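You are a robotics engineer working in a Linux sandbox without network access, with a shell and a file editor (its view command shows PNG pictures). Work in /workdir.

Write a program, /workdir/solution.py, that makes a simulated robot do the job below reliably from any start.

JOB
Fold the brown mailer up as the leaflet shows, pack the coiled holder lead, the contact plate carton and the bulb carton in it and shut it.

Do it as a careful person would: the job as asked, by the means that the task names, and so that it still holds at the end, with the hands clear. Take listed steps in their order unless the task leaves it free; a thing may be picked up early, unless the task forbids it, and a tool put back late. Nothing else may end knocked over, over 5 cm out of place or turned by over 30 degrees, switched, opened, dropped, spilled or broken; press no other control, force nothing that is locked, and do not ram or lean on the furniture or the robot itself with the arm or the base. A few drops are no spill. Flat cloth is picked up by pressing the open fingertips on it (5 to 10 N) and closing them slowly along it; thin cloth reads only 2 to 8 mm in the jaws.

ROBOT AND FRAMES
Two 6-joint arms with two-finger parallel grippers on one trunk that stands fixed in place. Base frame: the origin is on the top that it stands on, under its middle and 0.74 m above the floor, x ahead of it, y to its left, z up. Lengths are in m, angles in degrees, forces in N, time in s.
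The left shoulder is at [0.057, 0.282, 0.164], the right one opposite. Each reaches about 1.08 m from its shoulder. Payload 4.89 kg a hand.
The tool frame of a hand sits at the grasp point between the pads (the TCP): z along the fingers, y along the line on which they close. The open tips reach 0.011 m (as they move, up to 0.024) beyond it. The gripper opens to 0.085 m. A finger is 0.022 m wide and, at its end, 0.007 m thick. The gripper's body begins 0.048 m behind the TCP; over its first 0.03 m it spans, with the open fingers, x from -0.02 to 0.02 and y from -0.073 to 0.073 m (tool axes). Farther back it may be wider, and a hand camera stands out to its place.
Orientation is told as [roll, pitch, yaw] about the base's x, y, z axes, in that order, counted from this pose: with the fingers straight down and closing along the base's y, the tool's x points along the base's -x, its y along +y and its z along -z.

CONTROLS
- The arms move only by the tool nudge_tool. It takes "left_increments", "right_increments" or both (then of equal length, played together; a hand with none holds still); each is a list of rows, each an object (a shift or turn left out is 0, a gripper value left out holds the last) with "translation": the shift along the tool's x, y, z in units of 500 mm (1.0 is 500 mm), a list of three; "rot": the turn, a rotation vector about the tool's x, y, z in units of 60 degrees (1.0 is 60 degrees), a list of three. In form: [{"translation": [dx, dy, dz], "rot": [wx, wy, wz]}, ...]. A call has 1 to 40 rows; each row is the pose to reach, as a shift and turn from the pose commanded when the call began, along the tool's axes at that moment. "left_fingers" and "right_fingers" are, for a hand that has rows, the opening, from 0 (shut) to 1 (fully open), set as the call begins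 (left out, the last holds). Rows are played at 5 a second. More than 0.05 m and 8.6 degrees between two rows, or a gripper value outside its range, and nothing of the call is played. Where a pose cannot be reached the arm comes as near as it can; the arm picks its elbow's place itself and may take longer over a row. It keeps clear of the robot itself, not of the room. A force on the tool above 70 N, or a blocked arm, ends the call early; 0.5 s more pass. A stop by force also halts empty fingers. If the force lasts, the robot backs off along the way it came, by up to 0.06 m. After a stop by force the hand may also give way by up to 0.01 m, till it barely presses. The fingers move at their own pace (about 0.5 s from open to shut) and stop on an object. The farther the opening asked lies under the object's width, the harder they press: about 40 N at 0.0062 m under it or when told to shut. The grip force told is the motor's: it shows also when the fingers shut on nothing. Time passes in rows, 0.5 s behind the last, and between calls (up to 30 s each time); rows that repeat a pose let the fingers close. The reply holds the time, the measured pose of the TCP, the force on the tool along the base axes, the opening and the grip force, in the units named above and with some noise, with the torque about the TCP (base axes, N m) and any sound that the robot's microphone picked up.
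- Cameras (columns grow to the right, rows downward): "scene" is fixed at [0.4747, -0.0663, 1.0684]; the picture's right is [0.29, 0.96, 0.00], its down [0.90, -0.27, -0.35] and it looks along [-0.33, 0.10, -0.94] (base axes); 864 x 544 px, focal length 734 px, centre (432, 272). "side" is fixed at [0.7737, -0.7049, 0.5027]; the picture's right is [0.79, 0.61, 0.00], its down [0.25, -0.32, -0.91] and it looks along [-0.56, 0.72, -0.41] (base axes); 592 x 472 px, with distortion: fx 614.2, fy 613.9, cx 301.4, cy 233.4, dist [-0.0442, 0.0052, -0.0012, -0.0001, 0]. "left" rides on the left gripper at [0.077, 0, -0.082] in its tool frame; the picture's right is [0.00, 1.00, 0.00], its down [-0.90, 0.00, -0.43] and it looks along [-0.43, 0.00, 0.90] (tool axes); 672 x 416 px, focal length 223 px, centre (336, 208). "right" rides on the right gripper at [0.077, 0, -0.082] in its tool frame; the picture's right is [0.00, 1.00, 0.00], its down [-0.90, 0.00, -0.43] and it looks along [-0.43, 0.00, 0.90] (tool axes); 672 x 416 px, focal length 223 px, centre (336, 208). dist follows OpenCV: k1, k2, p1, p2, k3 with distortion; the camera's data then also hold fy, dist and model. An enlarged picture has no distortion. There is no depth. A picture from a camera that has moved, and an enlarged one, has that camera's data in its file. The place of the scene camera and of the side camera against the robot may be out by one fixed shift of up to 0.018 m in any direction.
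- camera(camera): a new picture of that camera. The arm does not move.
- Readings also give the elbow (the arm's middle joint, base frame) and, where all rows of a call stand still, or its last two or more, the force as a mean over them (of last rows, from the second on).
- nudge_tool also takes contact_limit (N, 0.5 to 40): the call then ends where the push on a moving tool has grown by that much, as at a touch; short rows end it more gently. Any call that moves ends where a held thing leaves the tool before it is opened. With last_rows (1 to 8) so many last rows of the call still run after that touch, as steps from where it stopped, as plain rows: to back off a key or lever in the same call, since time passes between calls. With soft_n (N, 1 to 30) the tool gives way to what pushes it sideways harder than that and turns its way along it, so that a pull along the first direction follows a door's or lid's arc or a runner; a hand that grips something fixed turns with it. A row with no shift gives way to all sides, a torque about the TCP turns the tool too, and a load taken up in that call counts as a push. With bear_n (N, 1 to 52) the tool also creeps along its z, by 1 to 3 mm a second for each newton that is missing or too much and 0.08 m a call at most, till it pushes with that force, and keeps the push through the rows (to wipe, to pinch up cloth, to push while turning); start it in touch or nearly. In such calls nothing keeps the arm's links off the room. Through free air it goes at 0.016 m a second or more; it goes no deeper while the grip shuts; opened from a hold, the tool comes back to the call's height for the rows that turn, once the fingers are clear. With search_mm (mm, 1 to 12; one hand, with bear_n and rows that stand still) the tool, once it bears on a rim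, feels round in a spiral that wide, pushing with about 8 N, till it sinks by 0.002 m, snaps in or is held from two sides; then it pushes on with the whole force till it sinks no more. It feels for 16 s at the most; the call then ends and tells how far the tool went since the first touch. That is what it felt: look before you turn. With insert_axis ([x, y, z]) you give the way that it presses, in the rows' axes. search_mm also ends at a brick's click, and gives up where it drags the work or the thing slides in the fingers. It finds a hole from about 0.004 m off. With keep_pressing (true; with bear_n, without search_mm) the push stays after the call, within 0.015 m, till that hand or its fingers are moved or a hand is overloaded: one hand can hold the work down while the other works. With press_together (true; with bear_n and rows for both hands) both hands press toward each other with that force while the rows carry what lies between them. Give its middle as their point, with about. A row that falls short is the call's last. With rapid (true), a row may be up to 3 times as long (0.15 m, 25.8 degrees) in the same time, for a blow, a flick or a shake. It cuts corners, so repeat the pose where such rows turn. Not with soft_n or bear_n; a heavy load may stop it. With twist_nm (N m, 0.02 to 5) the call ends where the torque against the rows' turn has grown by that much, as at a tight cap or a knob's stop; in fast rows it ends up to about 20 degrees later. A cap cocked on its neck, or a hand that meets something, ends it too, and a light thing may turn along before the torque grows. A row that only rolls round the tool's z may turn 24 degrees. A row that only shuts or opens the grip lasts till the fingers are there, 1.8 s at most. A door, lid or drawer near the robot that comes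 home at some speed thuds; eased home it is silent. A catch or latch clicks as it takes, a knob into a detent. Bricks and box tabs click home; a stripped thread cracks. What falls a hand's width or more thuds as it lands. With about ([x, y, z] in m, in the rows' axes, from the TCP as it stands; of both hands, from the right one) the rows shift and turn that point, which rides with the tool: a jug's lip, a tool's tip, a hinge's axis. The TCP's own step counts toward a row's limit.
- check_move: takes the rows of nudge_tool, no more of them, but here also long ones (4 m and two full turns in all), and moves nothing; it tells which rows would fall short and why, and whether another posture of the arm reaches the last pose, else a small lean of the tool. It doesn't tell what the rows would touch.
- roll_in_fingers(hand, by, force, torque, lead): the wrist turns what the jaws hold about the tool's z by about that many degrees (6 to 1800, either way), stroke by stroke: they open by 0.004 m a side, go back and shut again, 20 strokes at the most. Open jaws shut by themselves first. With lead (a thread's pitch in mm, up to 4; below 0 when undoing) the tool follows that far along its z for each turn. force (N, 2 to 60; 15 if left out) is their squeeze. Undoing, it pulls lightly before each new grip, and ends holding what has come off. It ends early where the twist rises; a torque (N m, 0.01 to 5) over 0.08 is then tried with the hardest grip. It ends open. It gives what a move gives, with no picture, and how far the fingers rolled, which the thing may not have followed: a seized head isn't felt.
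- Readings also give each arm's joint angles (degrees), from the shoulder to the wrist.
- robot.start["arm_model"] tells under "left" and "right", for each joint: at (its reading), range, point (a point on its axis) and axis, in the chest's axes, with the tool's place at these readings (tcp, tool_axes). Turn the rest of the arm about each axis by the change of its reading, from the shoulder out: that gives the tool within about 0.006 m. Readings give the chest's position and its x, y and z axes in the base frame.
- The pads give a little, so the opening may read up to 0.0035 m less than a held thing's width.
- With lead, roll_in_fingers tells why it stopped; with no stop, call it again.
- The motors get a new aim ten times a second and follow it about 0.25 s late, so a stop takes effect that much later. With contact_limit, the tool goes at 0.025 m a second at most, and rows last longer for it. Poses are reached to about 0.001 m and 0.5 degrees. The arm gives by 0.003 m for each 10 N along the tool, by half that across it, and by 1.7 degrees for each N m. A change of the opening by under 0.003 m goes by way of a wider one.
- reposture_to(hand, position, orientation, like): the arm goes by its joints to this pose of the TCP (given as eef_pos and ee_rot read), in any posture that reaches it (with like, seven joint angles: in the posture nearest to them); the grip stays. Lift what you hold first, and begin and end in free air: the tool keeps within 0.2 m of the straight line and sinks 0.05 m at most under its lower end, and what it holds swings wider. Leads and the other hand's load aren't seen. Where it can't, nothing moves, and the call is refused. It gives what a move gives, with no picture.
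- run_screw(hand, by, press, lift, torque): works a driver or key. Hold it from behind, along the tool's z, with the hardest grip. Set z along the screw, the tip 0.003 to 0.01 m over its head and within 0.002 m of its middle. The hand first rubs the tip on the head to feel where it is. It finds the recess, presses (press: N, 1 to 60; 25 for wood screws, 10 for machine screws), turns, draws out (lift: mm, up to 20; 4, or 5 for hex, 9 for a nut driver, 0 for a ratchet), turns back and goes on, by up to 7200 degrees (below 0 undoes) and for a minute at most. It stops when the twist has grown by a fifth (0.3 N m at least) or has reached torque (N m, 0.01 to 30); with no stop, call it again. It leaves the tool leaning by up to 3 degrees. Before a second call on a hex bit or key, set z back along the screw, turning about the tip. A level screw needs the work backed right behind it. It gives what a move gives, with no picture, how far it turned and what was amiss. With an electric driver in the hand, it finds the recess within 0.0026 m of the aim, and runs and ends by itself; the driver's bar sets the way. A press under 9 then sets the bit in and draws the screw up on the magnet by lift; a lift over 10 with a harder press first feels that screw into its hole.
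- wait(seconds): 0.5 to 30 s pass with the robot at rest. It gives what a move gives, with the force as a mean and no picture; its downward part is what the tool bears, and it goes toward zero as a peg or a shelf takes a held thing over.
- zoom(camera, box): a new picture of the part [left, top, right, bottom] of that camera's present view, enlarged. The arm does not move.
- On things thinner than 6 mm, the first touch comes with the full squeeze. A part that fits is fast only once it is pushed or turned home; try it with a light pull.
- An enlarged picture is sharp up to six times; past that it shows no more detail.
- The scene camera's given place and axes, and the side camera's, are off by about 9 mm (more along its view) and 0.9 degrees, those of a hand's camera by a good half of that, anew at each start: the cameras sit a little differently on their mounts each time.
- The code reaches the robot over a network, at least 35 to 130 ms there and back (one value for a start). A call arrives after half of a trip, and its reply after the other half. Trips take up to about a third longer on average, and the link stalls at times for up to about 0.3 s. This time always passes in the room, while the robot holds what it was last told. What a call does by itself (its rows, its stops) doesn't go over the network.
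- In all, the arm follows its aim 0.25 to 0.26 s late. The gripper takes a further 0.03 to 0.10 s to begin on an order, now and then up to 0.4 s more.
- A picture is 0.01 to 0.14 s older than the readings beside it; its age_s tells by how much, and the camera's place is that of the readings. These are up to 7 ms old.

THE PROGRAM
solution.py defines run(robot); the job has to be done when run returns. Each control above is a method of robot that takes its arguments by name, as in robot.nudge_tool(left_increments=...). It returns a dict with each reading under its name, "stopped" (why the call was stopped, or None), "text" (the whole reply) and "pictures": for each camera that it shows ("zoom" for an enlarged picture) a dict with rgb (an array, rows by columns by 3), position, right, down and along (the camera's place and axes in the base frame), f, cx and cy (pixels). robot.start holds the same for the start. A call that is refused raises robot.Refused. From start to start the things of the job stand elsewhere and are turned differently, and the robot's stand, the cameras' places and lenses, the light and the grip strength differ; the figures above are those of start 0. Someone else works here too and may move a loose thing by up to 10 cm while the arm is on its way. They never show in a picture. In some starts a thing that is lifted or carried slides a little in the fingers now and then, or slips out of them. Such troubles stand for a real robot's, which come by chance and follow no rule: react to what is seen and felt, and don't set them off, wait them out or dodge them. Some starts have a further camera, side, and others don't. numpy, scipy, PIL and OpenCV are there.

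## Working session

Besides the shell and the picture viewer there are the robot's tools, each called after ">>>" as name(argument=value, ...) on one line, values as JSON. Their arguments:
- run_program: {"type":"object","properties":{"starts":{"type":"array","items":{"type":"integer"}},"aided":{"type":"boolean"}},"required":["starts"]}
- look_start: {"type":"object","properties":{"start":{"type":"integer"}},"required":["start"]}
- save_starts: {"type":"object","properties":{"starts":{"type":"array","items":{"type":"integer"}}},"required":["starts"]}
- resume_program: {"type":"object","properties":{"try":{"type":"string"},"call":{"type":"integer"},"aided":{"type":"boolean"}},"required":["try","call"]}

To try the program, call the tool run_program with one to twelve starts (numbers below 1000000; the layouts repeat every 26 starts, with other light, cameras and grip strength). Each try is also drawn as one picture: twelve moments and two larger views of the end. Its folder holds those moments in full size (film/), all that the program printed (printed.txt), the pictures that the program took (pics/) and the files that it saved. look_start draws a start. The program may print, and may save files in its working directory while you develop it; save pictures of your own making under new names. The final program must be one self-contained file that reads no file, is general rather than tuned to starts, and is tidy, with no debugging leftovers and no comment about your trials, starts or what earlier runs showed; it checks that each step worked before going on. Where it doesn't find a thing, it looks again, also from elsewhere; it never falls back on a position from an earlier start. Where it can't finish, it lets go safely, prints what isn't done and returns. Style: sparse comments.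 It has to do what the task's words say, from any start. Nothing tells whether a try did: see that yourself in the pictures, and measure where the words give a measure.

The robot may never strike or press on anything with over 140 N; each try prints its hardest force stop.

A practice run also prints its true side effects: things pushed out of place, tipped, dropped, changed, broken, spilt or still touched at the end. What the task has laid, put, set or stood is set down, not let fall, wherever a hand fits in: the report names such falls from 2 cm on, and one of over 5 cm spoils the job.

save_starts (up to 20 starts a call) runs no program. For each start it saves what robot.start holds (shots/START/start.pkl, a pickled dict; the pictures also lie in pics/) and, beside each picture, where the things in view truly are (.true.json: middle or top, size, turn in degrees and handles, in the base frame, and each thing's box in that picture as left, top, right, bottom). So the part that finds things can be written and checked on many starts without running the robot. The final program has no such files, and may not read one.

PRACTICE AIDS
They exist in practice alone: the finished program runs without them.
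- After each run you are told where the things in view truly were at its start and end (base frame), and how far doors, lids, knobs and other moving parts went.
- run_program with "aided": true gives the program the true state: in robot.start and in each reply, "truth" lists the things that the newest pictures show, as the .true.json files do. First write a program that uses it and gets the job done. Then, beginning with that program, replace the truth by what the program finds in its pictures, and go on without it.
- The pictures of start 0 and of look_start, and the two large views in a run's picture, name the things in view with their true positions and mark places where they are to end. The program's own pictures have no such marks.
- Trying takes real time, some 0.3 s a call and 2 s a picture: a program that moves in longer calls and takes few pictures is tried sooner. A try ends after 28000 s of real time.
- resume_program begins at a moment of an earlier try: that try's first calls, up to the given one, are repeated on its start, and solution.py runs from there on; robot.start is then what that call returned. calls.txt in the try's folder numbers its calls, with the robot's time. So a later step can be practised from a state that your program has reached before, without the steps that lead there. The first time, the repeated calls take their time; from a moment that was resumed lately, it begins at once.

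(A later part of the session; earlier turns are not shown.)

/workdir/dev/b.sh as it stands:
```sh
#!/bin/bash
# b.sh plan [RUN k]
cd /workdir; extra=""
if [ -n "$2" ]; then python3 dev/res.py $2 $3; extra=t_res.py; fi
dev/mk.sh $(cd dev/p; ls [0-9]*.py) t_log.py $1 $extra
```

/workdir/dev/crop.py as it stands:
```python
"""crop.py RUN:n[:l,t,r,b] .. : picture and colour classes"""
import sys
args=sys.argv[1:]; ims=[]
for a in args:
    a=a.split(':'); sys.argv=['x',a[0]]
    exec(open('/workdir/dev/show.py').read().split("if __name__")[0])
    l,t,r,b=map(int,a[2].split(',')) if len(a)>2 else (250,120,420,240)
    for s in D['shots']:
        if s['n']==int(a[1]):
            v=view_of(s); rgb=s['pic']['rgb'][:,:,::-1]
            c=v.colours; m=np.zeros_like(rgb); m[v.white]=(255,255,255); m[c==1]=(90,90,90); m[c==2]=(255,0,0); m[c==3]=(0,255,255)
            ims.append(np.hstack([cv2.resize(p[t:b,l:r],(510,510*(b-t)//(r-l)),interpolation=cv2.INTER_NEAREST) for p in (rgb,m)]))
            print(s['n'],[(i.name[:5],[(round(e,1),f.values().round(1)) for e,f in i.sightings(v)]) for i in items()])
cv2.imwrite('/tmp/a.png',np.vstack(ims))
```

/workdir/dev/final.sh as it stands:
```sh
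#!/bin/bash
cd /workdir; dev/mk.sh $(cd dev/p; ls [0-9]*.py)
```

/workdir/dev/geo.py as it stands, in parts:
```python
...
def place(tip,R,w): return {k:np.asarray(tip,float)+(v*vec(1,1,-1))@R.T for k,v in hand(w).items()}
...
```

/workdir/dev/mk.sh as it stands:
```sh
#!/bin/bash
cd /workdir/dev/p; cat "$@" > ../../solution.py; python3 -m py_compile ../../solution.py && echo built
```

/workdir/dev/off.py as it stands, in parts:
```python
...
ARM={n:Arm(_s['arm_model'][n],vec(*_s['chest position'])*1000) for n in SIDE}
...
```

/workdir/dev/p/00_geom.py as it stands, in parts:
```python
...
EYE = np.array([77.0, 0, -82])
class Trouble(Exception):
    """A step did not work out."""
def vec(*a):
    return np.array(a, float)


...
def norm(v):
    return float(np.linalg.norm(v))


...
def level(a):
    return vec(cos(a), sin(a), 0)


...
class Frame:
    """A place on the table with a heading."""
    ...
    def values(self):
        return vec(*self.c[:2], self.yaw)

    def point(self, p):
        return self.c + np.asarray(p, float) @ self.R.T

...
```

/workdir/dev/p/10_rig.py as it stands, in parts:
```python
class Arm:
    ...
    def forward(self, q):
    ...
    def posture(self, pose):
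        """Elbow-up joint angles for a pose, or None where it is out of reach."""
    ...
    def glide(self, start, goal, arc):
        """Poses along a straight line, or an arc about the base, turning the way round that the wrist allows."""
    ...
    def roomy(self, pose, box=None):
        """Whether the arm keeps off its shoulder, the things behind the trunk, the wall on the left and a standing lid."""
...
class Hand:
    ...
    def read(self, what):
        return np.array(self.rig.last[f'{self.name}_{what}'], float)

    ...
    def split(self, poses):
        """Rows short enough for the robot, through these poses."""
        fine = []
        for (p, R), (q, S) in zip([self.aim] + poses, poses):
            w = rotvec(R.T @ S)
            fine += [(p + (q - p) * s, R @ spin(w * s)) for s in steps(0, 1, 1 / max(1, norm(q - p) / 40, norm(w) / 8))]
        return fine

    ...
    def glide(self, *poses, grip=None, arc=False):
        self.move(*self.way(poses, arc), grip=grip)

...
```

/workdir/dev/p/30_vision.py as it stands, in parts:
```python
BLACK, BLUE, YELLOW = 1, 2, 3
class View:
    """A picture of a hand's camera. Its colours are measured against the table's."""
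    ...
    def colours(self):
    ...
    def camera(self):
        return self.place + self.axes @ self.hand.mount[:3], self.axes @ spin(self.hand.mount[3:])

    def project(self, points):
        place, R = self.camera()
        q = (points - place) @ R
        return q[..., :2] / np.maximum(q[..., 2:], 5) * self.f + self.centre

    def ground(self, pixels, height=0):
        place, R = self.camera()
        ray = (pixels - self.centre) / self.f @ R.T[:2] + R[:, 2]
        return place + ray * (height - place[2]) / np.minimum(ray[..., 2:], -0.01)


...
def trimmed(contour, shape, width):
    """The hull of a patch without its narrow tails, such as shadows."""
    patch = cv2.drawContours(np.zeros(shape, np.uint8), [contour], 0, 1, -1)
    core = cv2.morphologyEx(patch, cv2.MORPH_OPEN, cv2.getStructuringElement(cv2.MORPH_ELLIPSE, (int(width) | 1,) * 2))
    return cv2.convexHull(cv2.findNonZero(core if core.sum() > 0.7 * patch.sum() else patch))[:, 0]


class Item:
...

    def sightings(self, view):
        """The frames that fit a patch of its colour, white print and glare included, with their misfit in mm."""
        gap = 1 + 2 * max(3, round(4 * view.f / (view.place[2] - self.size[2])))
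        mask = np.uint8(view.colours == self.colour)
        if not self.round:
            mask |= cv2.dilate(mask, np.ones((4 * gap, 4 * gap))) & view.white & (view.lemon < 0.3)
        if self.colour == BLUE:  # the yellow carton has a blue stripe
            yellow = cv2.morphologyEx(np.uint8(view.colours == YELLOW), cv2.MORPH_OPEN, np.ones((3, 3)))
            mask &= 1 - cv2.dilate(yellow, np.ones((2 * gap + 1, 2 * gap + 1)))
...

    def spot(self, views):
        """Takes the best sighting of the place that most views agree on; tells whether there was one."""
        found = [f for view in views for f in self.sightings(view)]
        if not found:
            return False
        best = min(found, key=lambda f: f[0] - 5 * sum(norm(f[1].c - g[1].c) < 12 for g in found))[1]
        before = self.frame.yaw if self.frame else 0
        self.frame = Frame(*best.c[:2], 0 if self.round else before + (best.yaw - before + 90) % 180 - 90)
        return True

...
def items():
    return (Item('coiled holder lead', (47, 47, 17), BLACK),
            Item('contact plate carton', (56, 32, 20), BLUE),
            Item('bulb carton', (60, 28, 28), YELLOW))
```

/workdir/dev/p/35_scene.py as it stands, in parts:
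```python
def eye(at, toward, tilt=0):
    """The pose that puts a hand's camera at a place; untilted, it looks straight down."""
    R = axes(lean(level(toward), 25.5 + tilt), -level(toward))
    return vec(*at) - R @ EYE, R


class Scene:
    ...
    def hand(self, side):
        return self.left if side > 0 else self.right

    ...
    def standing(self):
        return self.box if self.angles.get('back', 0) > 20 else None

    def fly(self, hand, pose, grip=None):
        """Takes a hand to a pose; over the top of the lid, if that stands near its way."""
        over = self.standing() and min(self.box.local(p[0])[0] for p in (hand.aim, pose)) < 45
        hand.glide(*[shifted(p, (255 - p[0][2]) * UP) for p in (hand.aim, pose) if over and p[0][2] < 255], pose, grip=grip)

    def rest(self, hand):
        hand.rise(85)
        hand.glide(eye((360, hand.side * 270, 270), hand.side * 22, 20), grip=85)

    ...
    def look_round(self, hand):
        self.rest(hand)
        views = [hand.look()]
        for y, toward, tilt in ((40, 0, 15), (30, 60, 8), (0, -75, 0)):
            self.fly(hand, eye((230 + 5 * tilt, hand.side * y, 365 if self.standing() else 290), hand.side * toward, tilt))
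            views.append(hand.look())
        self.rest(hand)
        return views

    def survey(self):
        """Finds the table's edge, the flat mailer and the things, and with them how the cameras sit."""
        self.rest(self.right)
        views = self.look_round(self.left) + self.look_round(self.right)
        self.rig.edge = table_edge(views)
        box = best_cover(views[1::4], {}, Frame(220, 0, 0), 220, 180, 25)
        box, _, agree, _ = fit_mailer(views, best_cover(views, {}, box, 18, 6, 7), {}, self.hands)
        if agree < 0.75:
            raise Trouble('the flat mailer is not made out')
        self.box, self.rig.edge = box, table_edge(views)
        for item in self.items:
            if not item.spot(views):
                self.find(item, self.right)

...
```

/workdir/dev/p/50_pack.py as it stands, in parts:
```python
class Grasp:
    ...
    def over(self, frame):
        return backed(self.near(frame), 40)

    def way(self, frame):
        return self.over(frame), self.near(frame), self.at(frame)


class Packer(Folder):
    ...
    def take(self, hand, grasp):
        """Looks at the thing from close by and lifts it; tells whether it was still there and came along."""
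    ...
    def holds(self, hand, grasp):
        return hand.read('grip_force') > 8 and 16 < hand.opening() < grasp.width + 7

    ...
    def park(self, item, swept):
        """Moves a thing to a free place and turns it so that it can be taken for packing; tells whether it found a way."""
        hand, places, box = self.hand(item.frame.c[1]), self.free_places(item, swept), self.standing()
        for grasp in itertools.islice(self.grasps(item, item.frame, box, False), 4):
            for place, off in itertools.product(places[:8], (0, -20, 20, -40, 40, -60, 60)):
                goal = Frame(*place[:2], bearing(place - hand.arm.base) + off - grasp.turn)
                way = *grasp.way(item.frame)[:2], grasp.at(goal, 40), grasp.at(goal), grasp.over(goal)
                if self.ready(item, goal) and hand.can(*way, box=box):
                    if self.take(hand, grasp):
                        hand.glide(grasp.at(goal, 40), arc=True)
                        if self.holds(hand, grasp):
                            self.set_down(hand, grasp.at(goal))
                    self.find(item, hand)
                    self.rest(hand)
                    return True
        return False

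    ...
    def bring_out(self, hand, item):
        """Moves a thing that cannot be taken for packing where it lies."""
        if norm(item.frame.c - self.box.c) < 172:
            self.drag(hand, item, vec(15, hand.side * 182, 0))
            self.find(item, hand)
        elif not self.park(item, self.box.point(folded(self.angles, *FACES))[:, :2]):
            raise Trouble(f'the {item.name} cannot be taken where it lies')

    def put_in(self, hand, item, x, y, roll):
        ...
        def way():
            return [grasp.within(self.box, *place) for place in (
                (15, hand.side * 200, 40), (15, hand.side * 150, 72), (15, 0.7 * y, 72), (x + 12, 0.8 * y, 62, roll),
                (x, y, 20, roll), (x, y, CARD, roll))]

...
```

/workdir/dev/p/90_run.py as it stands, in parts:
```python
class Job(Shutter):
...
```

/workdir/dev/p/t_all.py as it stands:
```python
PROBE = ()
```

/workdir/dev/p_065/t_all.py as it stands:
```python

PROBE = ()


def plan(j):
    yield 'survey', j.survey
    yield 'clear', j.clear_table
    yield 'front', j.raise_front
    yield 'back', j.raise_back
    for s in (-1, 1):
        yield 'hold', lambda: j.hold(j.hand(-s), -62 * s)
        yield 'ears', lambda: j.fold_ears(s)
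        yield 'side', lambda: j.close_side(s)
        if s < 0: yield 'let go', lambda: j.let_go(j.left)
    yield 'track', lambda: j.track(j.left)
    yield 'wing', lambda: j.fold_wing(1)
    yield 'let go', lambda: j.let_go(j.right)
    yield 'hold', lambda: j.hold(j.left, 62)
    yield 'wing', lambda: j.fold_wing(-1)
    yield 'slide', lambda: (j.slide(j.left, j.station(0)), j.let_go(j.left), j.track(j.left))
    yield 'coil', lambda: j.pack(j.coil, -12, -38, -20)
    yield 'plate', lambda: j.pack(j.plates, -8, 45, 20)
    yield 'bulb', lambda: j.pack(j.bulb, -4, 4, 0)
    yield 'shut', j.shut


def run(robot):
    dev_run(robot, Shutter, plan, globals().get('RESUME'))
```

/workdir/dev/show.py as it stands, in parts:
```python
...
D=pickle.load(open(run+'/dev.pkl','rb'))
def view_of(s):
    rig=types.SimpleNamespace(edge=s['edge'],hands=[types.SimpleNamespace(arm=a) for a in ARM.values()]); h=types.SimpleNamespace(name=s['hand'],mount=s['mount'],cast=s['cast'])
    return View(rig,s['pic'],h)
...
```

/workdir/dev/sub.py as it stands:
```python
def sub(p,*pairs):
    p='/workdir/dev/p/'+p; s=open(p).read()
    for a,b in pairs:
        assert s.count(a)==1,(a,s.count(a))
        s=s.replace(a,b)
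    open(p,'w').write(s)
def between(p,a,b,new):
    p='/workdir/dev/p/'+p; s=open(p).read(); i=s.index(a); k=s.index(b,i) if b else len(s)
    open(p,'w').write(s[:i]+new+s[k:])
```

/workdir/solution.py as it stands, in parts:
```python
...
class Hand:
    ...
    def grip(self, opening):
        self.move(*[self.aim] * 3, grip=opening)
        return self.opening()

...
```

View /tmp/a.png

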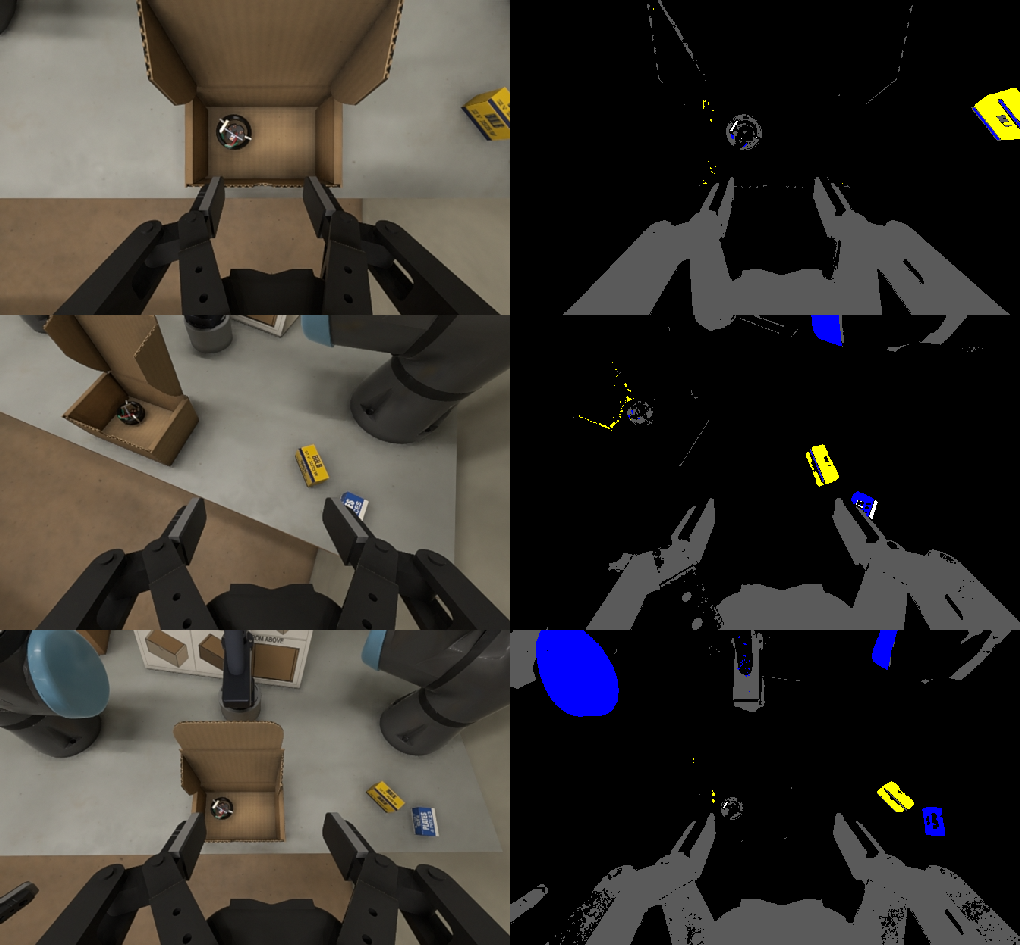

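```bash
cd /workdir && cat > /tmp/feat.py <<'E'
exec(open('/workdir/dev/off.py').read())
def sight(self, view):
    gap = 1 + 2 * max(3, round(4 * view.f / (view.place[2] - self.size[2])))
    mask = np.uint8(view.colours == self.colour)
    if not self.round:
        mask |= cv2.dilate(mask, np.ones((4 * gap, 4 * gap))) & view.white & (view.lemon < 0.3)
    if self.colour == BLUE:
        yellow = cv2.morphologyEx(np.uint8(view.colours == YELLOW), cv2.MORPH_OPEN, np.ones((3, 3)))
        mask &= 1 - cv2.dilate(yellow, np.ones((2 * gap + 1, 2 * gap + 1)))
    mask = cv2.morphologyEx(mask, cv2.MORPH_CLOSE, np.ones((gap, gap)))
    ways = np.array([level(a)[:2] for a in range(0, 360, 10)]).T
    found = []
    for contour in cv2.findContours(mask, cv2.RETR_EXTERNAL, cv2.CHAIN_APPROX_SIMPLE)[0]:
        hull = cv2.convexHull(contour)[:, 0]
        middle = view.ground((hull.min(0) + hull.max(0)) / 2, self.size[2] / 2)
        scale = (middle - view.camera()[0]) @ view.camera()[1][:, 2] / view.f
        area = cv2.contourArea(hull) * scale ** 2 / (self.size[0] * self.size[1])
        if not (0.45 < area < 4 and -110 < middle[0] < view.rig.edge + 10 and abs(middle[1]) < 530
                and norm(middle) > 60 and all(norm(middle - hand.arm.base) > 85 for hand in view.rig.hands)):
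            continue
        within = cv2.fillConvexPoly(np.zeros_like(mask), hull, 1) == 1
        if np.bincount(view.colours[within], minlength=4)[1:].argmax() + 1 != self.colour:
            continue
        out=[]
        for h in [hull]+([trimmed(contour, mask.shape, 20 / scale)] if self.round else []):
            extent = (h @ ways).max(0) + 0.4
            def misfit(x, extent=extent, scale=scale):
                return ((view.project(Frame(*x).point(self.corners)) @ ways).max(0) - extent) * scale
            fit = min((least_squares(misfit, [*middle[:2], yaw], loss='soft_l1', max_nfev=25)
                       for yaw in ([0] if self.round else [0, 45, 90, 135])), key=lambda f: f.cost)
            out.append((float(np.sqrt(np.mean(fit.fun ** 2))), Frame(*fit.x)))
        e,fr=min(out,key=lambda o:o[0])
        P=view.project(fr.point(self.corners))
        model=cv2.fillConvexPoly(np.zeros_like(mask),cv2.convexHull(np.int32(P.round())),1)
        k=lambda mm:np.ones((2*max(1,round(mm/scale))+1,)*2)
        ring=cv2.dilate(model,k(12))>cv2.dilate(model,k(4))
        if not ring.any() or not model.any(): continue
        border=(hull.min()<1) or hull[:,0].max()>670 or hull[:,1].max()>414
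        found.append((e,fr,np.mean((view.shade|view.card)[ring]),np.mean((view.colours==self.colour)[model>0]),np.mean(view.light[ring]<.35),border,out[0][0]))
    return found
R=[]
for r in sys.argv[2:]:
  for run in sorted(glob.glob(f'/workdir/runs/{r}*')):
    if not os.path.exists(run+'/dev.pkl'): continue
    for s in pickle.load(open(run+'/dev.pkl','rb'))['shots']:
        if s['cast'] is None: continue
        v=View(types.SimpleNamespace(edge=s['edge'],hands=[types.SimpleNamespace(arm=a) for a in ARM.values()]),s['pic'],types.SimpleNamespace(name=s['hand'],mount=s['mount'],cast=s['cast']))
        for k,it in enumerate(items()):
            t=s['truth'].get(it.name); c=vec(*t['centre'])*1000 if t else vec(9e3,0,0)
            if c[2]>30: continue
            for e,g,*f in sight(it,v):
                if e<9: R.append((run[14:],s['n'],k,e,norm((g.c-c)[:2]),*f,norm(c-v.place),g.c[0],g.c[1]))
pickle.dump(R,open(sys.argv[1],'wb'))
E
(python3 /tmp/feat.py /tmp/f0.pkl 079 074 & python3 /tmp/feat.py /tmp/f1.pkl 077 076; wait); cat > /tmp/st.py <<'E'
import pickle,numpy as np
np.set_printoptions(suppress=True,precision=2,linewidth=170)
R=pickle.load(open('/tmp/f0.pkl','rb'))+pickle.load(open('/tmp/f1.pkl','rb'))
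A=np.array([r[2:] for r in R],float)  # k e d ground fill dark border e0 dist x y
for k in range(3):
    a=A[(A[:,0]==k)&(A[:,1]<6)]; t=a[a[:,2]<25]; f=a[a[:,2]>=25]
    print('item',k,len(t),len(f))
    for name,c in (('misfit',1),('ground',3),('fill',4),('dark',5),('border',6)):
        print('  ',name,'true',np.percentile(t[:,c],[0,1,5,50,95,99,100]),'false',np.percentile(f[:,c],[0,10,50,90,100]))
for r in R:
    if r[3]<6 and r[4]>=25 and r[5]>.5: print(r[0],r[1],r[2],np.array(r[3:],float))
E
python3 /tmp/st.py
```

```text
item 0 1090 49
   misfit true [0.16 0.24 0.38 1.64 4.2  5.72 5.99] false [3.06 3.7  5.07 5.77 5.98]
   ground true [0.49 0.64 0.81 1.   1.   1.   1.  ] false [0.25 0.33 0.86 0.99 1.  ]
   fill true [0.17 0.28 0.32 0.49 0.63 0.72 0.8 ] false [0.08 0.19 0.51 0.67 0.87]
   dark true [0.   0.   0.   0.   0.19 0.27 0.52] false [0.   0.   0.07 0.39 0.76]
   border true [0. 0. 0. 0. 1. 1. 1.] false [0. 0. 1. 1. 1.]
item 1 1265 11
   misfit true [0.44 0.55 0.84 1.69 4.48 5.32 5.96] false [1.47 3.54 5.36 5.94 5.95]
   ground true [0.51 0.69 0.87 1.   1.   1.   1.  ] false [0.2  0.28 0.79 0.9  0.96]
   fill true [0.19 0.29 0.36 0.53 0.7  0.74 0.78] false [0.2  0.23 0.83 0.91 0.93]
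   dark true [0.   0.   0.   0.   0.13 0.38 0.49] false [0.   0.   0.26 0.63 0.64]
   border true [0. 0. 0. 0. 0. 1. 1.] false [0. 0. 1. 1. 1.]
item 2 1389 9
   misfit true [0.8  1.03 1.38 2.46 4.15 5.18 5.93] false [2.1  2.92 4.77 5.69 5.9 ]
   ground true [0.56 0.7  0.76 1.   1.   1.   1.  ] false [0.55 0.58 0.68 0.86 0.96]
   fill true [0.14 0.37 0.4  0.7  0.79 0.82 0.85] false [0.01 0.06 0.12 0.48 0.5 ]
   dark true [0.   0.   0.   0.   0.15 0.37 0.46] false [0.   0.14 0.3  0.49 0.51]
   border true [0. 0. 0. 0. 0. 1. 1.] false [0. 0. 0. 0. 0.]
079_start31215 14 1 [  1.47  27.91   0.89   0.64   0.16   0.     1.47 500.49  39.8  317.72]
079_start31215 66 1 [   5.77  705.32    0.73    0.83    0.27    1.      5.77  699.93 -117.05 -236.9 ]
079_start31215 271 0 [  4.13 590.11   0.79   0.61   0.04   1.     4.13 608.63 243.57 259.42]
079_start31215 310 1 [   5.94  703.98    0.86    0.85    0.26    1.      5.94  699.81 -114.67 -236.76]
079_start31215 313 1 [   5.94  703.49    0.79    0.86    0.26    1.      5.94  700.02 -115.02 -235.98]
079_start31215 318 1 [   5.95  703.41    0.8     0.86    0.26    1.      5.95  699.95 -114.97 -235.93]
079_start33141 102 0 [   4.82  649.05    1.      0.18    0.      1.     28.84  738.47 -123.04  132.02]
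079_start34104 97 2 [  4.77  36.56   0.59   0.48   0.3    0.     4.77 484.89 227.77 357.32]
079_start34104 261 0 [  5.68 589.25   0.78   0.7    0.16   1.     8.32 611.1  241.04 259.53]
079_start35067 48 0 [   5.4   894.58    0.77    0.22    0.76    0.      5.4   741.17 -110.74  384.74]
079_start35067 336 0 [   4.66  478.72    0.6     0.53    0.4     1.      4.66  410.86  120.09 -494.13]
079_start35067 360 0 [   4.22  485.15    0.56    0.58    0.45    1.      4.23  410.3   116.59 -498.78]
079_start36993 232 2 [   5.26  401.2     0.6     0.12    0.51    0.      5.26  234.89  185.5  -123.84]
079_start36993 309 0 [  5.54 310.93   0.74   0.28   0.     1.     5.54 364.65 267.86 274.57]
079_start37956 251 0 [  4.43 581.41   0.79   0.64   0.13   1.     6.26 640.63 305.96 251.53]
079_start37956 279 0 [   3.7   183.01    0.95    0.37    0.12    0.     12.74  363.84  253.62 -170.81]
079_start38919 258 0 [  3.87 672.64   0.86   0.62   0.07   1.     6.39 681.91 281.32 262.42]
079_start39882 243 2 [  5.9  409.24   0.68   0.17   0.29   0.     5.9  271.8  212.62 -99.51]
079_start40845 329 2 [   4.5   416.45    0.78    0.07    0.49    0.      4.5   365.54  178.5  -123.59]
074_start16 271 0 [  3.06 581.09   0.73   0.58   0.05   1.     3.06 597.   288.53 255.08]
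074_start16 271 0 [  5.32 378.64   0.99   0.14   0.12   0.     5.32 597.   292.54  52.63]
074_start18 150 0 [  4.85 448.26   0.95   0.86   0.06   1.     5.92 303.74 -64.17  20.71]
074_start18 153 0 [  5.29 448.97   0.96   0.87   0.04   1.     6.27 304.15 -64.74  21.17]
074_start18 267 0 [  5.14 579.85   0.97   0.61   0.03   1.     5.14 608.08 245.27 249.06]
074_start22 273 0 [  5.58 316.97   0.97   0.2    0.08   0.     5.58 355.74 325.84 -55.79]
074_start24 236 2 [   4.07  422.8     0.66    0.13    0.41    0.      4.07  271.2   182.69 -111.55]
074_start25 256 0 [  4.19 592.47   0.98   0.66   0.09   1.     7.31 622.59 298.4  258.85]
074_start33 267 0 [  5.95 583.92   0.85   0.65   0.13   1.     7.76 615.19 298.93 250.63]
074_start33 295 0 [   3.66  156.42    0.93    0.3     0.12    0.     14.92  277.93  249.77 -174.1 ]
074_start33 411 0 [   5.67  374.22    1.      0.12    0.      1.      5.67  406.77 -100.2    66.88]
077_start13003 328 0 [   3.56  162.14    0.95    0.4     0.1     0.     12.17  254.34  194.58 -168.91]
077_start14048 75 0 [   5.49  512.16    1.      0.19    0.      1.     14.57  650.06 -111.61   67.05]
077_start14048 83 0 [   5.44  512.66    0.99    0.2     0.      1.     13.94  650.1  -111.82   67.54]
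077_start14048 356 0 [   4.85  490.9     0.62    0.51    0.39    1.      4.85  413.37  114.98 -505.61]
077_start16130 73 2 [  2.1   28.65   0.55   0.5    0.29   0.     2.1  535.37 266.78 342.48]
077_start16130 239 0 [  4.53 549.21   0.87   0.62   0.07   1.     5.24 602.82 305.34 250.27]
077_start16130 267 0 [   5.78  135.13    0.99    0.62    0.07    1.     21.87  320.51  303.   -258.15]
077_start18212 378 0 [   5.12  493.72    0.51    0.55    0.5     1.      5.27  412.6   115.18 -511.61]
077_start19253 267 0 [  4.96 585.87   0.83   0.65   0.14   1.     9.5  610.29 249.16 254.88]
077_start19253 359 0 [  5.77 385.84   0.6    0.62   0.17   1.    16.49 379.82 211.59 349.81]
077_start20294 278 0 [  4.49 662.76   0.84   0.68   0.09   1.     4.95 678.33 294.29 253.06]
077_start20294 306 0 [   5.07  156.25    0.96    0.66    0.15    1.     44.78  293.98  298.51 -256.61]
076_start2081 274 2 [   5.4   529.51    0.84    0.09    0.17    0.      5.4   285.98  177.88 -115.08]
076_start3122 53 0 [   5.62  470.06    1.      0.08    0.01    1.      5.62  646.37 -101.55   69.12]
076_start3122 224 2 [   3.13  509.38    0.96    0.01    0.      0.      3.13  298.02  329.92 -130.46]
076_start4163 237 0 [  4.48 589.26   0.95   0.67   0.13   1.     6.63 608.58 240.19 259.72]
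076_start5204 351 0 [  5.46 515.71   0.99   0.16   0.     1.    17.28 669.15 -82.4   76.02]
076_start5204 377 1 [   5.26  713.41    0.96    0.91    0.      1.      5.26  464.62  -96.8  -359.51]
076_start6245 164 0 [  5.86 841.74   0.86   0.85   0.67   1.    21.82 656.72 352.7  512.51]
076_start6245 225 0 [  3.39 581.05   1.     0.6    0.03   1.     3.39 605.57 292.71 256.07]
076_start6245 225 2 [   5.64  344.64    0.74    0.11    0.32    0.      5.64  313.22  216.7  -107.33]
076_start6245 253 0 [   5.38  151.04    0.91    0.4     0.14    0.     19.1   257.09  243.17 -173.79]
076_start6245 302 0 [  5.01 361.14   0.52   0.55   0.09   1.     8.44 361.94 268.44 322.98]
076_start6245 351 1 [   4.78  539.98    0.9     0.93    0.      1.      4.78  358.53 -100.33 -358.17]
076_start7286 81 0 [   5.98  280.28    0.94    0.35    0.05    1.     14.02  668.83   37.87 -129.8 ]
076_start7286 283 0 [   3.7   166.69    0.94    0.39    0.1     0.     12.85  280.94  258.08 -166.21]
076_start7286 332 0 [  5.1  343.16   0.58   0.52   0.     1.     5.1  361.66 268.89 306.92]
```

```bash
cd /workdir && python3 - <<'E'
exec(open('dev/sub.py').read())
between('30_vision.py','    def sightings(self, view):','    def spot(self, views):','''    def patches(self, view):
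        """The patches of its colour, white print and glare included."""
        gap = 1 + 2 * max(3, round(4 * view.f / (view.place[2] - self.size[2])))
        mask = np.uint8(view.colours == self.colour)
        if not self.round:
            mask |= cv2.dilate(mask, np.ones((4 * gap, 4 * gap))) & view.white & (view.lemon < 0.3)
        if self.colour == BLUE:  # the yellow carton has a blue stripe
            yellow = cv2.morphologyEx(np.uint8(view.colours == YELLOW), cv2.MORPH_OPEN, np.ones((3, 3)))
            mask &= 1 - cv2.dilate(yellow, np.ones((2 * gap + 1, 2 * gap + 1)))
        mask = cv2.morphologyEx(mask, cv2.MORPH_CLOSE, np.ones((gap, gap)))
        return cv2.findContours(mask, cv2.RETR_EXTERNAL, cv2.CHAIN_APPROX_SIMPLE)[0]

    def stands_out(self, view, hull, scale):
        """Whether a patch lies wholly in the picture, has mainly its colour and is no part of something larger."""
        within = cv2.fillConvexPoly(np.zeros(view.light.shape, np.uint8), hull, 1)
        counts = np.bincount(view.colours[within == 1], minlength=4)
        away = cv2.distanceTransform(1 - within, cv2.DIST_L2, 3) * scale
        other = view.shade | view.card | ~np.isin(view.colours, (0, BLACK, self.colour))
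        return (np.all((hull > 0) & (hull < vec(*within.shape[::-1]) - 1)) and counts[self.colour] == counts[1:].max()
                and counts[self.colour] > 0.2 * counts.sum() and other[(away > 4) & (away < 14)].mean() > 0.5)

    def fit(self, view, hull, middle, scale):
        ways = np.array([level(a)[:2] for a in range(0, 360, 10)]).T
        extent = (hull @ ways).max(0) + 0.4

        def misfit(x):
            return ((view.project(Frame(*x).point(self.corners)) @ ways).max(0) - extent) * scale

        fit = min((least_squares(misfit, [*middle[:2], yaw], loss='soft_l1', max_nfev=25)
                   for yaw in ([0] if self.round else [0, 45, 90, 135])), key=lambda f: f.cost)
        return float(np.sqrt(np.mean(fit.fun ** 2))), Frame(*fit.x)

    def sightings(self, view):
        """The frames at which it fits a patch, with their misfit in mm."""
        found = []
        for contour in self.patches(view):
            hull = cv2.convexHull(contour)[:, 0]
            middle = view.ground((hull.min(0) + hull.max(0)) / 2, self.size[2] / 2)
            scale = (middle - view.camera()[0]) @ view.camera()[1][:, 2] / view.f
            area = cv2.contourArea(hull) * scale ** 2 / (self.size[0] * self.size[1])
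            if (0.45 < area < 4 and -110 < middle[0] < view.rig.edge + 10 and abs(middle[1]) < 530 and norm(middle) > 60
                    and all(norm(middle - hand.arm.base) > 85 for hand in view.rig.hands)
                    and self.stands_out(view, hull, scale)):
                found.append(self.fit(view, hull, middle, scale))
                if self.round and found[-1][0] > 3.2:
                    core = self.fit(view, trimmed(contour, view.light.shape, 20 / scale), middle, scale)
                    found[-1] = core if core[0] < 3.2 else found[-1]
        return [f for f in found if f[0] < 6]

''')
E
(N=3 V=1 python3 dev/coil_eval.py 079 074 > /tmp/e0 &  N=3 V=1 python3 dev/coil_eval.py 077 076 > /tmp/e1; wait); cat /tmp/e0 /tmp/e1;  python3 dev/crop.py 077_start15089:78 077_start15089:81 077_start15089:116 079_start32178:14 079_start39882:328 079_start39882:330 079_start39882:332
```

```text
_start31215 14 conta 1.5 [ 40. 318.] [ 56. 295.  10.] [567.  91.]
_start34104 97 bulb  4.8 [228. 357.] [242. 391.  14.] [396. 334.]
_start35067 48 coile 5.4 [-111.  385.] [ 280. -420.    9.] [492.  55.]
_start36993 232 bulb  5.3 [ 185. -124.] [267. 269.  14.] [282. 198.]
_start39882 243 bulb  5.9 [ 213. -100.] [237. 309.  14.] [285. 201.]
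074_start16 271 coile 5.3 [293.  53.] [ 290. -326.    9.] [298. 263.]
074_start22 273 coile 5.6 [326. -56.] [ 125. -301.    9.] [394. 270.]
074_start24 236 bulb  4.1 [ 183. -112.] [235. 308.  14.] [284. 195.]
coiled holder lead true [129 221  84  43  21   4] near [116  80   3   1   0   0] err [1.2 2.1 3.3] false [0 0 0 0 0 3]
contact plate carton true [ 45 327 102  85  39   9] near [28 83 47 37  5  0] err [1.4 2.9 4.2] false [0 1 0 0 0 0]
bulb carton true [  5 217 342  97  25   5] near [  2  80 100  38   6   1] err [ 2.8  6.9 11.4] false [0 0 0 0 2 2]
_start16130 73 bulb  2.1 [267. 342.] [264. 371.  14.] [398. 354.]
6_start6245 225 bulb  5.6 [ 217. -107.] [169. 234.  14.] [270. 202.]
coiled holder lead true [130 183 106  57  14  10] near [122  48   8   0   0   0] err [1.3 2.4 3.7] false [0 0 0 0 0 0]
contact plate carton true [ 94 298 109  73  31  17] near [30 86 31 26  7  1] err [ 1.8  2.9 13.5] false [0 0 0 0 0 0]
bulb carton true [  3 177 297 113  31   6] near [ 1 79 79 20  8  2] err [ 2.3  5.5 10.4] false [0 0 1 0 0 1]
78 [('coile', [(2.7, array([  -9.3, -324.6,   15.5]))]), ('conta', []), ('bulb ', [])]
81 [('coile', [(3.1, array([  -5., -327.,  -80.]))]), ('conta', [(1.5, array([216.5, 273.1, 134.5]))]), ('bulb ', [])]
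116 [('coile', [(1.3, array([ -11.9, -324.1,   -3. ]))]), ('conta', []), ('bulb ', [])]
14 [('coile', []), ('conta', [(5.3, array([101.1, 281.4, 100.8]))]), ('bulb ', [(2.7, array([115.9, 199.3, 124.3]))])]
328 [('coile', [(0.6, array([258.2, -34.5,  -2.1]))]), ('conta', [(4.4, array([288. , 384.5, -17.8]))]), ('bulb ', [(1.9, array([237. , 311.8, 216.5]))])]
330 [('coile', [(0.9, array([258.2, -34.5,  -1.6]))]), ('conta', []), ('bulb ', [])]
332 [('coile', [(1.0, array([258.9, -35.1,  -0.5]))]), ('conta', []), ('bulb ', [])]
```

```bash
cd /workdir && python3 dev/crop.py 079_start32178:14:50,220,160,290 079_start32178:12:210,215,320,285 079_start39882:328:480,200,610,280; cat > /tmp/d.py <<'E'
import sys
sys.argv=['x','079_start32178']
exec(open('/workdir/dev/show.py').read().split("if __name__")[0])
it=items()[0]
for s in D['shots'][:12]:
    v=view_of(s); c=vec(290,-326,9); px=v.project(c)
    for k in it.patches(v):
        if cv2.pointPolygonTest(k,tuple(px),True)>-12:
            hull=cv2.convexHull(k)[:,0]; middle=v.ground((hull.min(0)+hull.max(0))/2,8); scale=(middle-v.camera()[0])@v.camera()[1][:,2]/v.f
            print(s['n'],px.round(),s['edge'],middle.round(),cv2.contourArea(hull)*scale**2/47**2,it.stands_out(v,hull,scale),it.fit(v,hull,middle,scale)[0])
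E
python3 /tmp/d.py
```

```text
14 [('coile', []), ('conta', [(5.3, array([101.1, 281.4, 100.8]))]), ('bulb ', [(2.7, array([115.9, 199.3, 124.3]))])]
12 [('coile', []), ('conta', []), ('bulb ', [(3.9, array([116.4, 193.3, -51. ]))])]
328 [('coile', [(0.6, array([258.2, -34.5,  -2.1]))]), ('conta', [(4.4, array([288. , 384.5, -17.8]))]), ('bulb ', [(1.9, array([237. , 311.8, 216.5]))])]
3 [-1. 91.] 280 [ 279. -312.    8.] 0.5141692346198394 False 11.07790529402355
5 [ 30. 258.] 280 [ 286. -322.    8.] 0.9935887396819286 True 3.4915902717982936
7 [201.  31.] 280 [ 287. -329.    8.] 0.8289612640755306 True 2.9492116453957102
12 [267. 250.] 280 [ 340. -406.    8.] 21.662223874555423 False 179.1890780703857
14 [103. 257.] 280 [ 290. -333.    8.] 0.9310878222412784 True 3.0401653929079937
20 [261. 247.] 350.5 [ 345. -398.    8.] 21.624095856124857 False 177.87459599040446
22 [261. 250.] 350.5 [ 342. -397.    8.] 20.952929946114747 False 159.92105679538233
24 [ 96. 256.] 350.5 [ 290. -323.    8.] 0.9411267983998836 True 2.742489008083578
```

View /tmp/a.png

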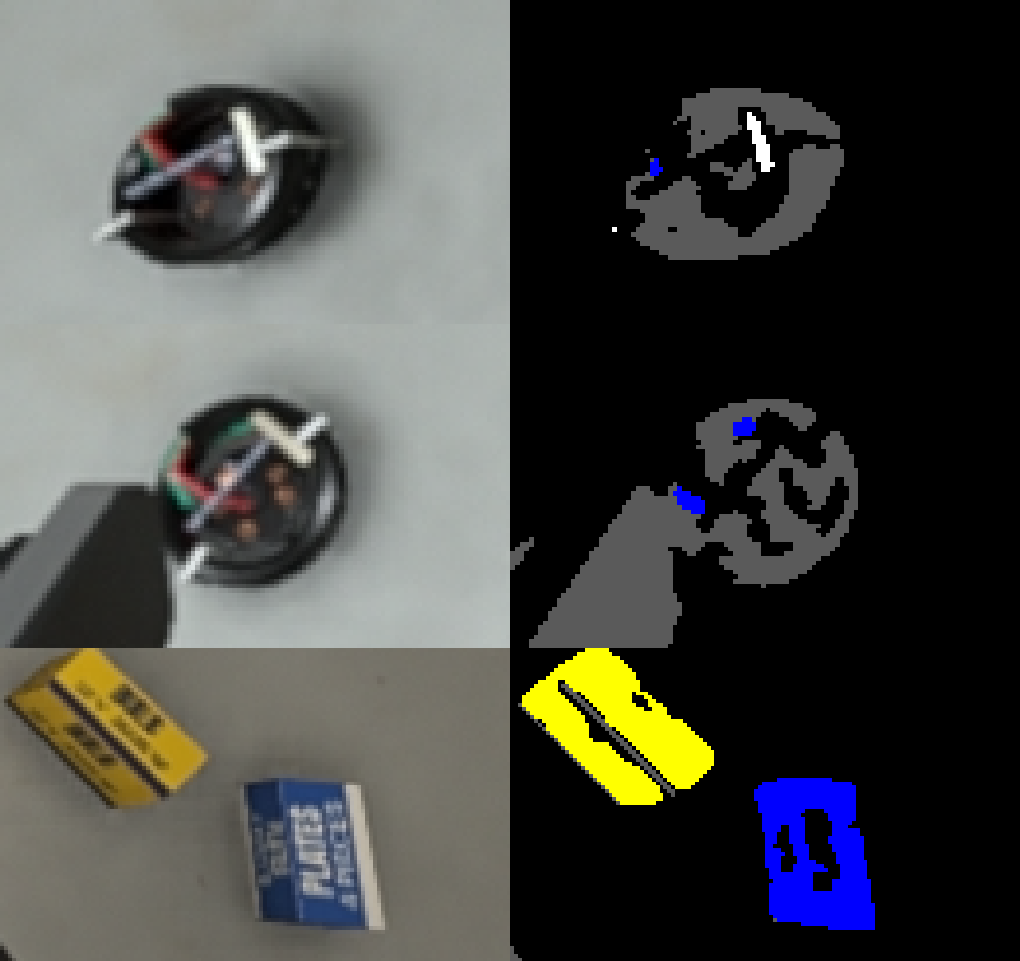

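```bash
cd /workdir && cat > /tmp/v.py <<'E'
import pickle,glob,sys
for f in sorted(glob.glob('/workdir/dev/p/[0-9]*.py')): exec(compile(open(f).read(),f,'exec'))
class Robot:
    Refused=KeyError
    def __init__(s,n): s.start=pickle.load(open(f'/workdir/shots/{n}/start.pkl','rb'))
j=Job(Robot(0)); h=j.left
for at,tw,tilt in (((360,270,270),22,20),((430,330,290),10,25),((430,330,290),0,20),((440,310,300),0,20),((440,310,300),-10,22),((420,300,300),-15,20),((450,340,300),15,25)):
    p=eye(at,tw,tilt); q=h.arm.posture(p); P=h.arm.forward(q)[2]
    cam=p[0]+p[1]@EYE
    tips=[p[0]+p[1]@vec(11,s*45,11) for s in (1,-1)]
    print(at,tw,tilt,h.arm.roomy(p),'elbow',P[2].round(),'fore',P[3].round(),'tip z',(p[0]+11*p[1][:,2]).round(),'shadow',[(cam+(t-cam)*cam[2]/(cam[2]-t[2])).round()[:2] for t in tips])
E
python3 /tmp/v.py
```

```text
(360, 270, 270) 22 20 True elbow [ 91. 416. 588.] fore [432. 452. 397.] tip z [349. 265. 150.] shadow [array([275., 352.]), array([356., 152.])]
(430, 330, 290) 10 25 True elbow [167. 428. 575.] fore [519. 477. 410.] tip z [408. 326. 171.] shadow [array([332., 433.]), array([373., 200.])]
(430, 330, 290) 0 20 True elbow [160. 421. 577.] fore [518. 451. 419.] tip z [418. 330. 170.] shadow [array([378., 446.]), array([378., 214.])]
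(440, 310, 300) 0 20 True elbow [169. 418. 575.] fore [533. 434. 429.] tip z [428. 310. 180.] shadow [array([386., 430.]), array([386., 190.])]
(440, 310, 300) -10 22 True elbow [178. 412. 572.] fore [541. 408. 425.] tip z [424. 313. 180.] shadow [array([397., 440.]), array([355., 202.])]
(420, 300, 300) -15 20 True elbow [157. 408. 578.] fore [519. 387. 428.] tip z [408. 303. 180.] shadow [array([399., 430.]), array([337., 198.])]
(450, 340, 300) 15 25 True elbow [176. 434. 573.] fore [531. 498. 420.] tip z [428. 334. 181.] shadow [array([340., 437.]), array([403., 201.])]
```

```bash
cd /workdir && python3 - <<'E'
exec(open('dev/sub.py').read())
sub('35_scene.py',
("""        for y, toward, tilt in ((40, 0, 15), (30, 60, 8), (0, -75, 0)):
            self.fly(hand, eye((230 + 5 * tilt, hand.side * y, 365 if self.standing() else 290), hand.side * toward, tilt))
""","""        for x, y, toward, tilt in ((440, 310, 0, 20), (305, 40, 0, 15), (270, 30, 60, 8), (230, 0, -75, 0)):
            self.fly(hand, eye((x, hand.side * y, 365 if self.standing() else 290), hand.side * toward, tilt))
"""),
("views[1::4]","views[2::5]"))
sub('50_pack.py',
("""        if self.take(hand, grasp):
            hand.glide(way()[0], arc=True)
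        for _ in range(3):
""","""        if not self.take(hand, grasp):
            return self.rest(hand)
        hand.glide(way()[0], arc=True)
        for _ in range(3):
"""),
("""            raise Trouble(f'the {item.name} cannot be taken where it lies')
""","""            item.spot(self.look_round(hand))
            raise Trouble(f'the {item.name} cannot be taken where it lies')
"""))
E
sed -n '/def take/,/def holds/p' dev/p/50_pack.py; cat dev/res.py
```

```text
    def take(self, hand, grasp):
        """Looks at the thing from close by and lifts it; tells whether it was still there and came along."""
        item, before = grasp.item, grasp.item.frame
        hand.glide(grasp.over(before), grip=min(85, grasp.width + 24), arc=True)
        self.find(item, hand)
        if (norm(item.frame.c - before.c) > 12 or abs(item.frame.yaw - before.yaw) > 20
                or norm(hand.aim[0] - grasp.over(before)[0]) > 10):
            return False
        hand.move(grasp.near(item.frame))
        if not hand.move(grasp.at(item.frame), contact_limit=8):
            hand.grip(item.size[1] - 6)
            if not self.holds(hand, grasp):
                hand.grip(13)
        self.load = hand, grasp
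        hand.move(grasp.near(item.frame))
        return self.holds(hand, grasp)

    def holds(self, hand, grasp):
import pickle,glob,sys
run=sorted(glob.glob('/workdir/runs/%s*'%sys.argv[1]))[0]
S=pickle.load(open(run+'/dev.pkl','rb'))['states']; s=S[int(sys.argv[2])]
import json,numpy as np
s['model']=json.loads(json.dumps(s['model'],default=lambda a:a.tolist()))
open('/workdir/dev/p/t_res.py','w').write('\nRESUME = '+repr(s)+'\n')
print('resume',run.split('/')[-1],'call',s['n'])
```

```bash
cd /workdir && python3 - <<'E'
exec(open('dev/sub.py').read())
sub('50_pack.py',
("""        item, before = grasp.item, grasp.item.frame
        hand.glide(grasp.over(before), grip=min(85, grasp.width + 24), arc=True)
""","""        item, before, wide = grasp.item, grasp.item.frame, min(85, grasp.width + 24)
        hand.glide(grasp.over(before), grip=wide, arc=True)
"""),
("""            hand.grip(item.size[1] - 6)
            if not self.holds(hand, grasp):
                hand.grip(13)
""","""            for opening in (item.size[1] - 6, 13, wide):
                if not self.holds(hand, grasp):
                    hand.grip(opening)
"""))
E
dev/b.sh t_all.py 079_start39882 11; sed -i "s/'n': 310,/'n': 320,/" solution.py; grep -c "'n': 320," solution.py
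```

```text
resume 079_start39882 call 310
built
1
```

>>> resume_program(try="079_start39882", call=320, aided=true)

```text
start 39882: the program ran to its end; ended at 740 s after 86 calls; force stops 0; side effects: none; picture: runs/080_start39882/film.png
truly, at the start (base frame, m): brown mailer middle [0.264, 0.007, 0.002], turned 84.0 degrees; coiled holder lead middle [0.217, -0.301, 0.009], turned -18.0 degrees; brown mailer inside top [0.26, 0.007, 0.003], turned 84.0 degrees; contact plate carton middle [0.139, 0.259, 0.01], turned 116.0 degrees; bulb carton middle [0.217, 0.304, 0.014], turned 92.0 degrees; brown mailer front wall middle [0.342, -0.002, 0.002], turned to 0.0 degrees (shut 90.0, open 0.0); brown mailer left front ear middle [0.33, -0.103, 0.002], turned to -0.0 degrees (shut 90.0, open 0.0); brown mailer right front ear middle [0.353, 0.1, 0.002], turned to -0.0 degrees (shut 90.0, open 0.0); brown mailer left outer wall middle [0.252, -0.103, 0.002], turned to -0.0 degrees (shut 90.0, open 0.0); brown mailer left wall top middle [0.249, -0.134, 0.002], turned to -0.0 degrees (shut 90.0, open 0.0); brown mailer left inner wall middle [0.246, -0.164, 0.002], turned to -0.0 degrees (shut 90.0, open 0.0); brown mailer right outer wall middle [0.276, 0.117, 0.002], turned to -0.0 degrees (shut 90.0, open 0.0); brown mailer right wall top middle [0.28, 0.148, 0.002], turned to -0.0 degrees (shut 90.0, open 0.0); brown mailer right inner wall middle [0.283, 0.178, 0.002], turned to -0.0 degrees (shut 90.0, open 0.0)
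truly, at the end (base frame, m): brown mailer middle [0.274, 0.004, 0.002], turned 89.0 degrees; brown mailer right wall top middle [0.275, 0.084, 0.056], turned to 91.5 degrees (shut 90.0, open 0.0); brown mailer left wall top middle [0.273, -0.076, 0.057], turned to 89.5 degrees (shut 90.0, open 0.0); brown mailer right outer wall middle [0.275, 0.087, 0.029], turned to 89.5 degrees (shut 90.0, open 0.0); brown mailer left outer wall middle [0.273, -0.08, 0.029], turned to 89.5 degrees (shut 90.0, open 0.0); brown mailer right inner wall middle [0.275, 0.08, 0.03], turned to 87.7 degrees (shut 90.0, open 0.0); brown mailer right lid wing middle [0.274, 0.074, 0.035], turned to 95.1 degrees (shut 90.0, open 0.0); brown mailer left inner wall middle [0.273, -0.073, 0.03], turned to 89.8 degrees (shut 90.0, open 0.0); brown mailer left lid wing middle [0.272, -0.067, 0.035], turned to 93.2 degrees (shut 90.0, open 0.0); brown mailer lid middle [0.274, 0.004, 0.055], turned to 90.6 degrees (shut 90.0, open 0.0); brown mailer front wall middle [0.326, 0.003, 0.029], turned to 89.0 degrees (shut 90.0, open 0.0); brown mailer tuck flap middle [0.323, 0.003, 0.029], turned to 89.0 degrees (shut 90.0, open 0.0); brown mailer back wall middle [0.223, 0.004, 0.029], turned to 91.4 degrees (shut 90.0, open 0.0); red banded flat plug middle [0.285, -0.645, 0.008], turned 90.0 degrees
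truly, parts that move: brown mailer front wall turns from 90 (shut) to 0 (open) degrees: 0 at the start, 0 to 143.5 on the way, 89 at the end; brown mailer left front ear turns from 90 (shut) to 0 (open) degrees: -0 at the start, -14.7 to 172 on the way, 89.8 at the end; brown mailer right front ear turns from 90 (shut) to 0 (open) degrees: -0 at the start, -14.7 to 168 on the way, 89.5 at the end; brown mailer left outer wall turns from 90 (shut) to 0 (open) degrees: -0 at the start, -2.4 to 91 on the way, 89.5 at the end; brown mailer left wall top turns from 90 (shut) to 0 (open) degrees: -0 at the start, -0.2 to 93.4 on the way, 89.5 at the end; brown mailer left inner wall turns from 90 (shut) to 0 (open) degrees: -0 at the start, -0 to 110.7 on the way, 89.8 at the end; brown mailer right outer wall turns from 90 (shut) to 0 (open) degrees: -0 at the start, -0 to 90.8 on the way, 89.5 at the end; brown mailer right wall top turns from 90 (shut) to 0 (open) degrees: -0 at the start, -0 to 98.6 on the way, 91.5 at the end
DONE 402
```

```bash
cd /workdir
dev/final.sh && python3 dev/lint.py; wc -l solution.py; grep -n -e truth -e 'open(' -e DEV solution.py; cp solution.py dev/final_v1.py; python3 -c "print([26*(2000+211*i)+k for i,k in enumerate([16,24,0,1,2,3,4,5,6,7,8,9])])"
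```

```text
built
never read: ['run']
undefined: []
1447 lines; over 130: [] over 120: 16
1446 solution.py
[52016, 57510, 62972, 68459, 73946, 79433, 84920, 90407, 95894, 101381, 106868, 112355]
```

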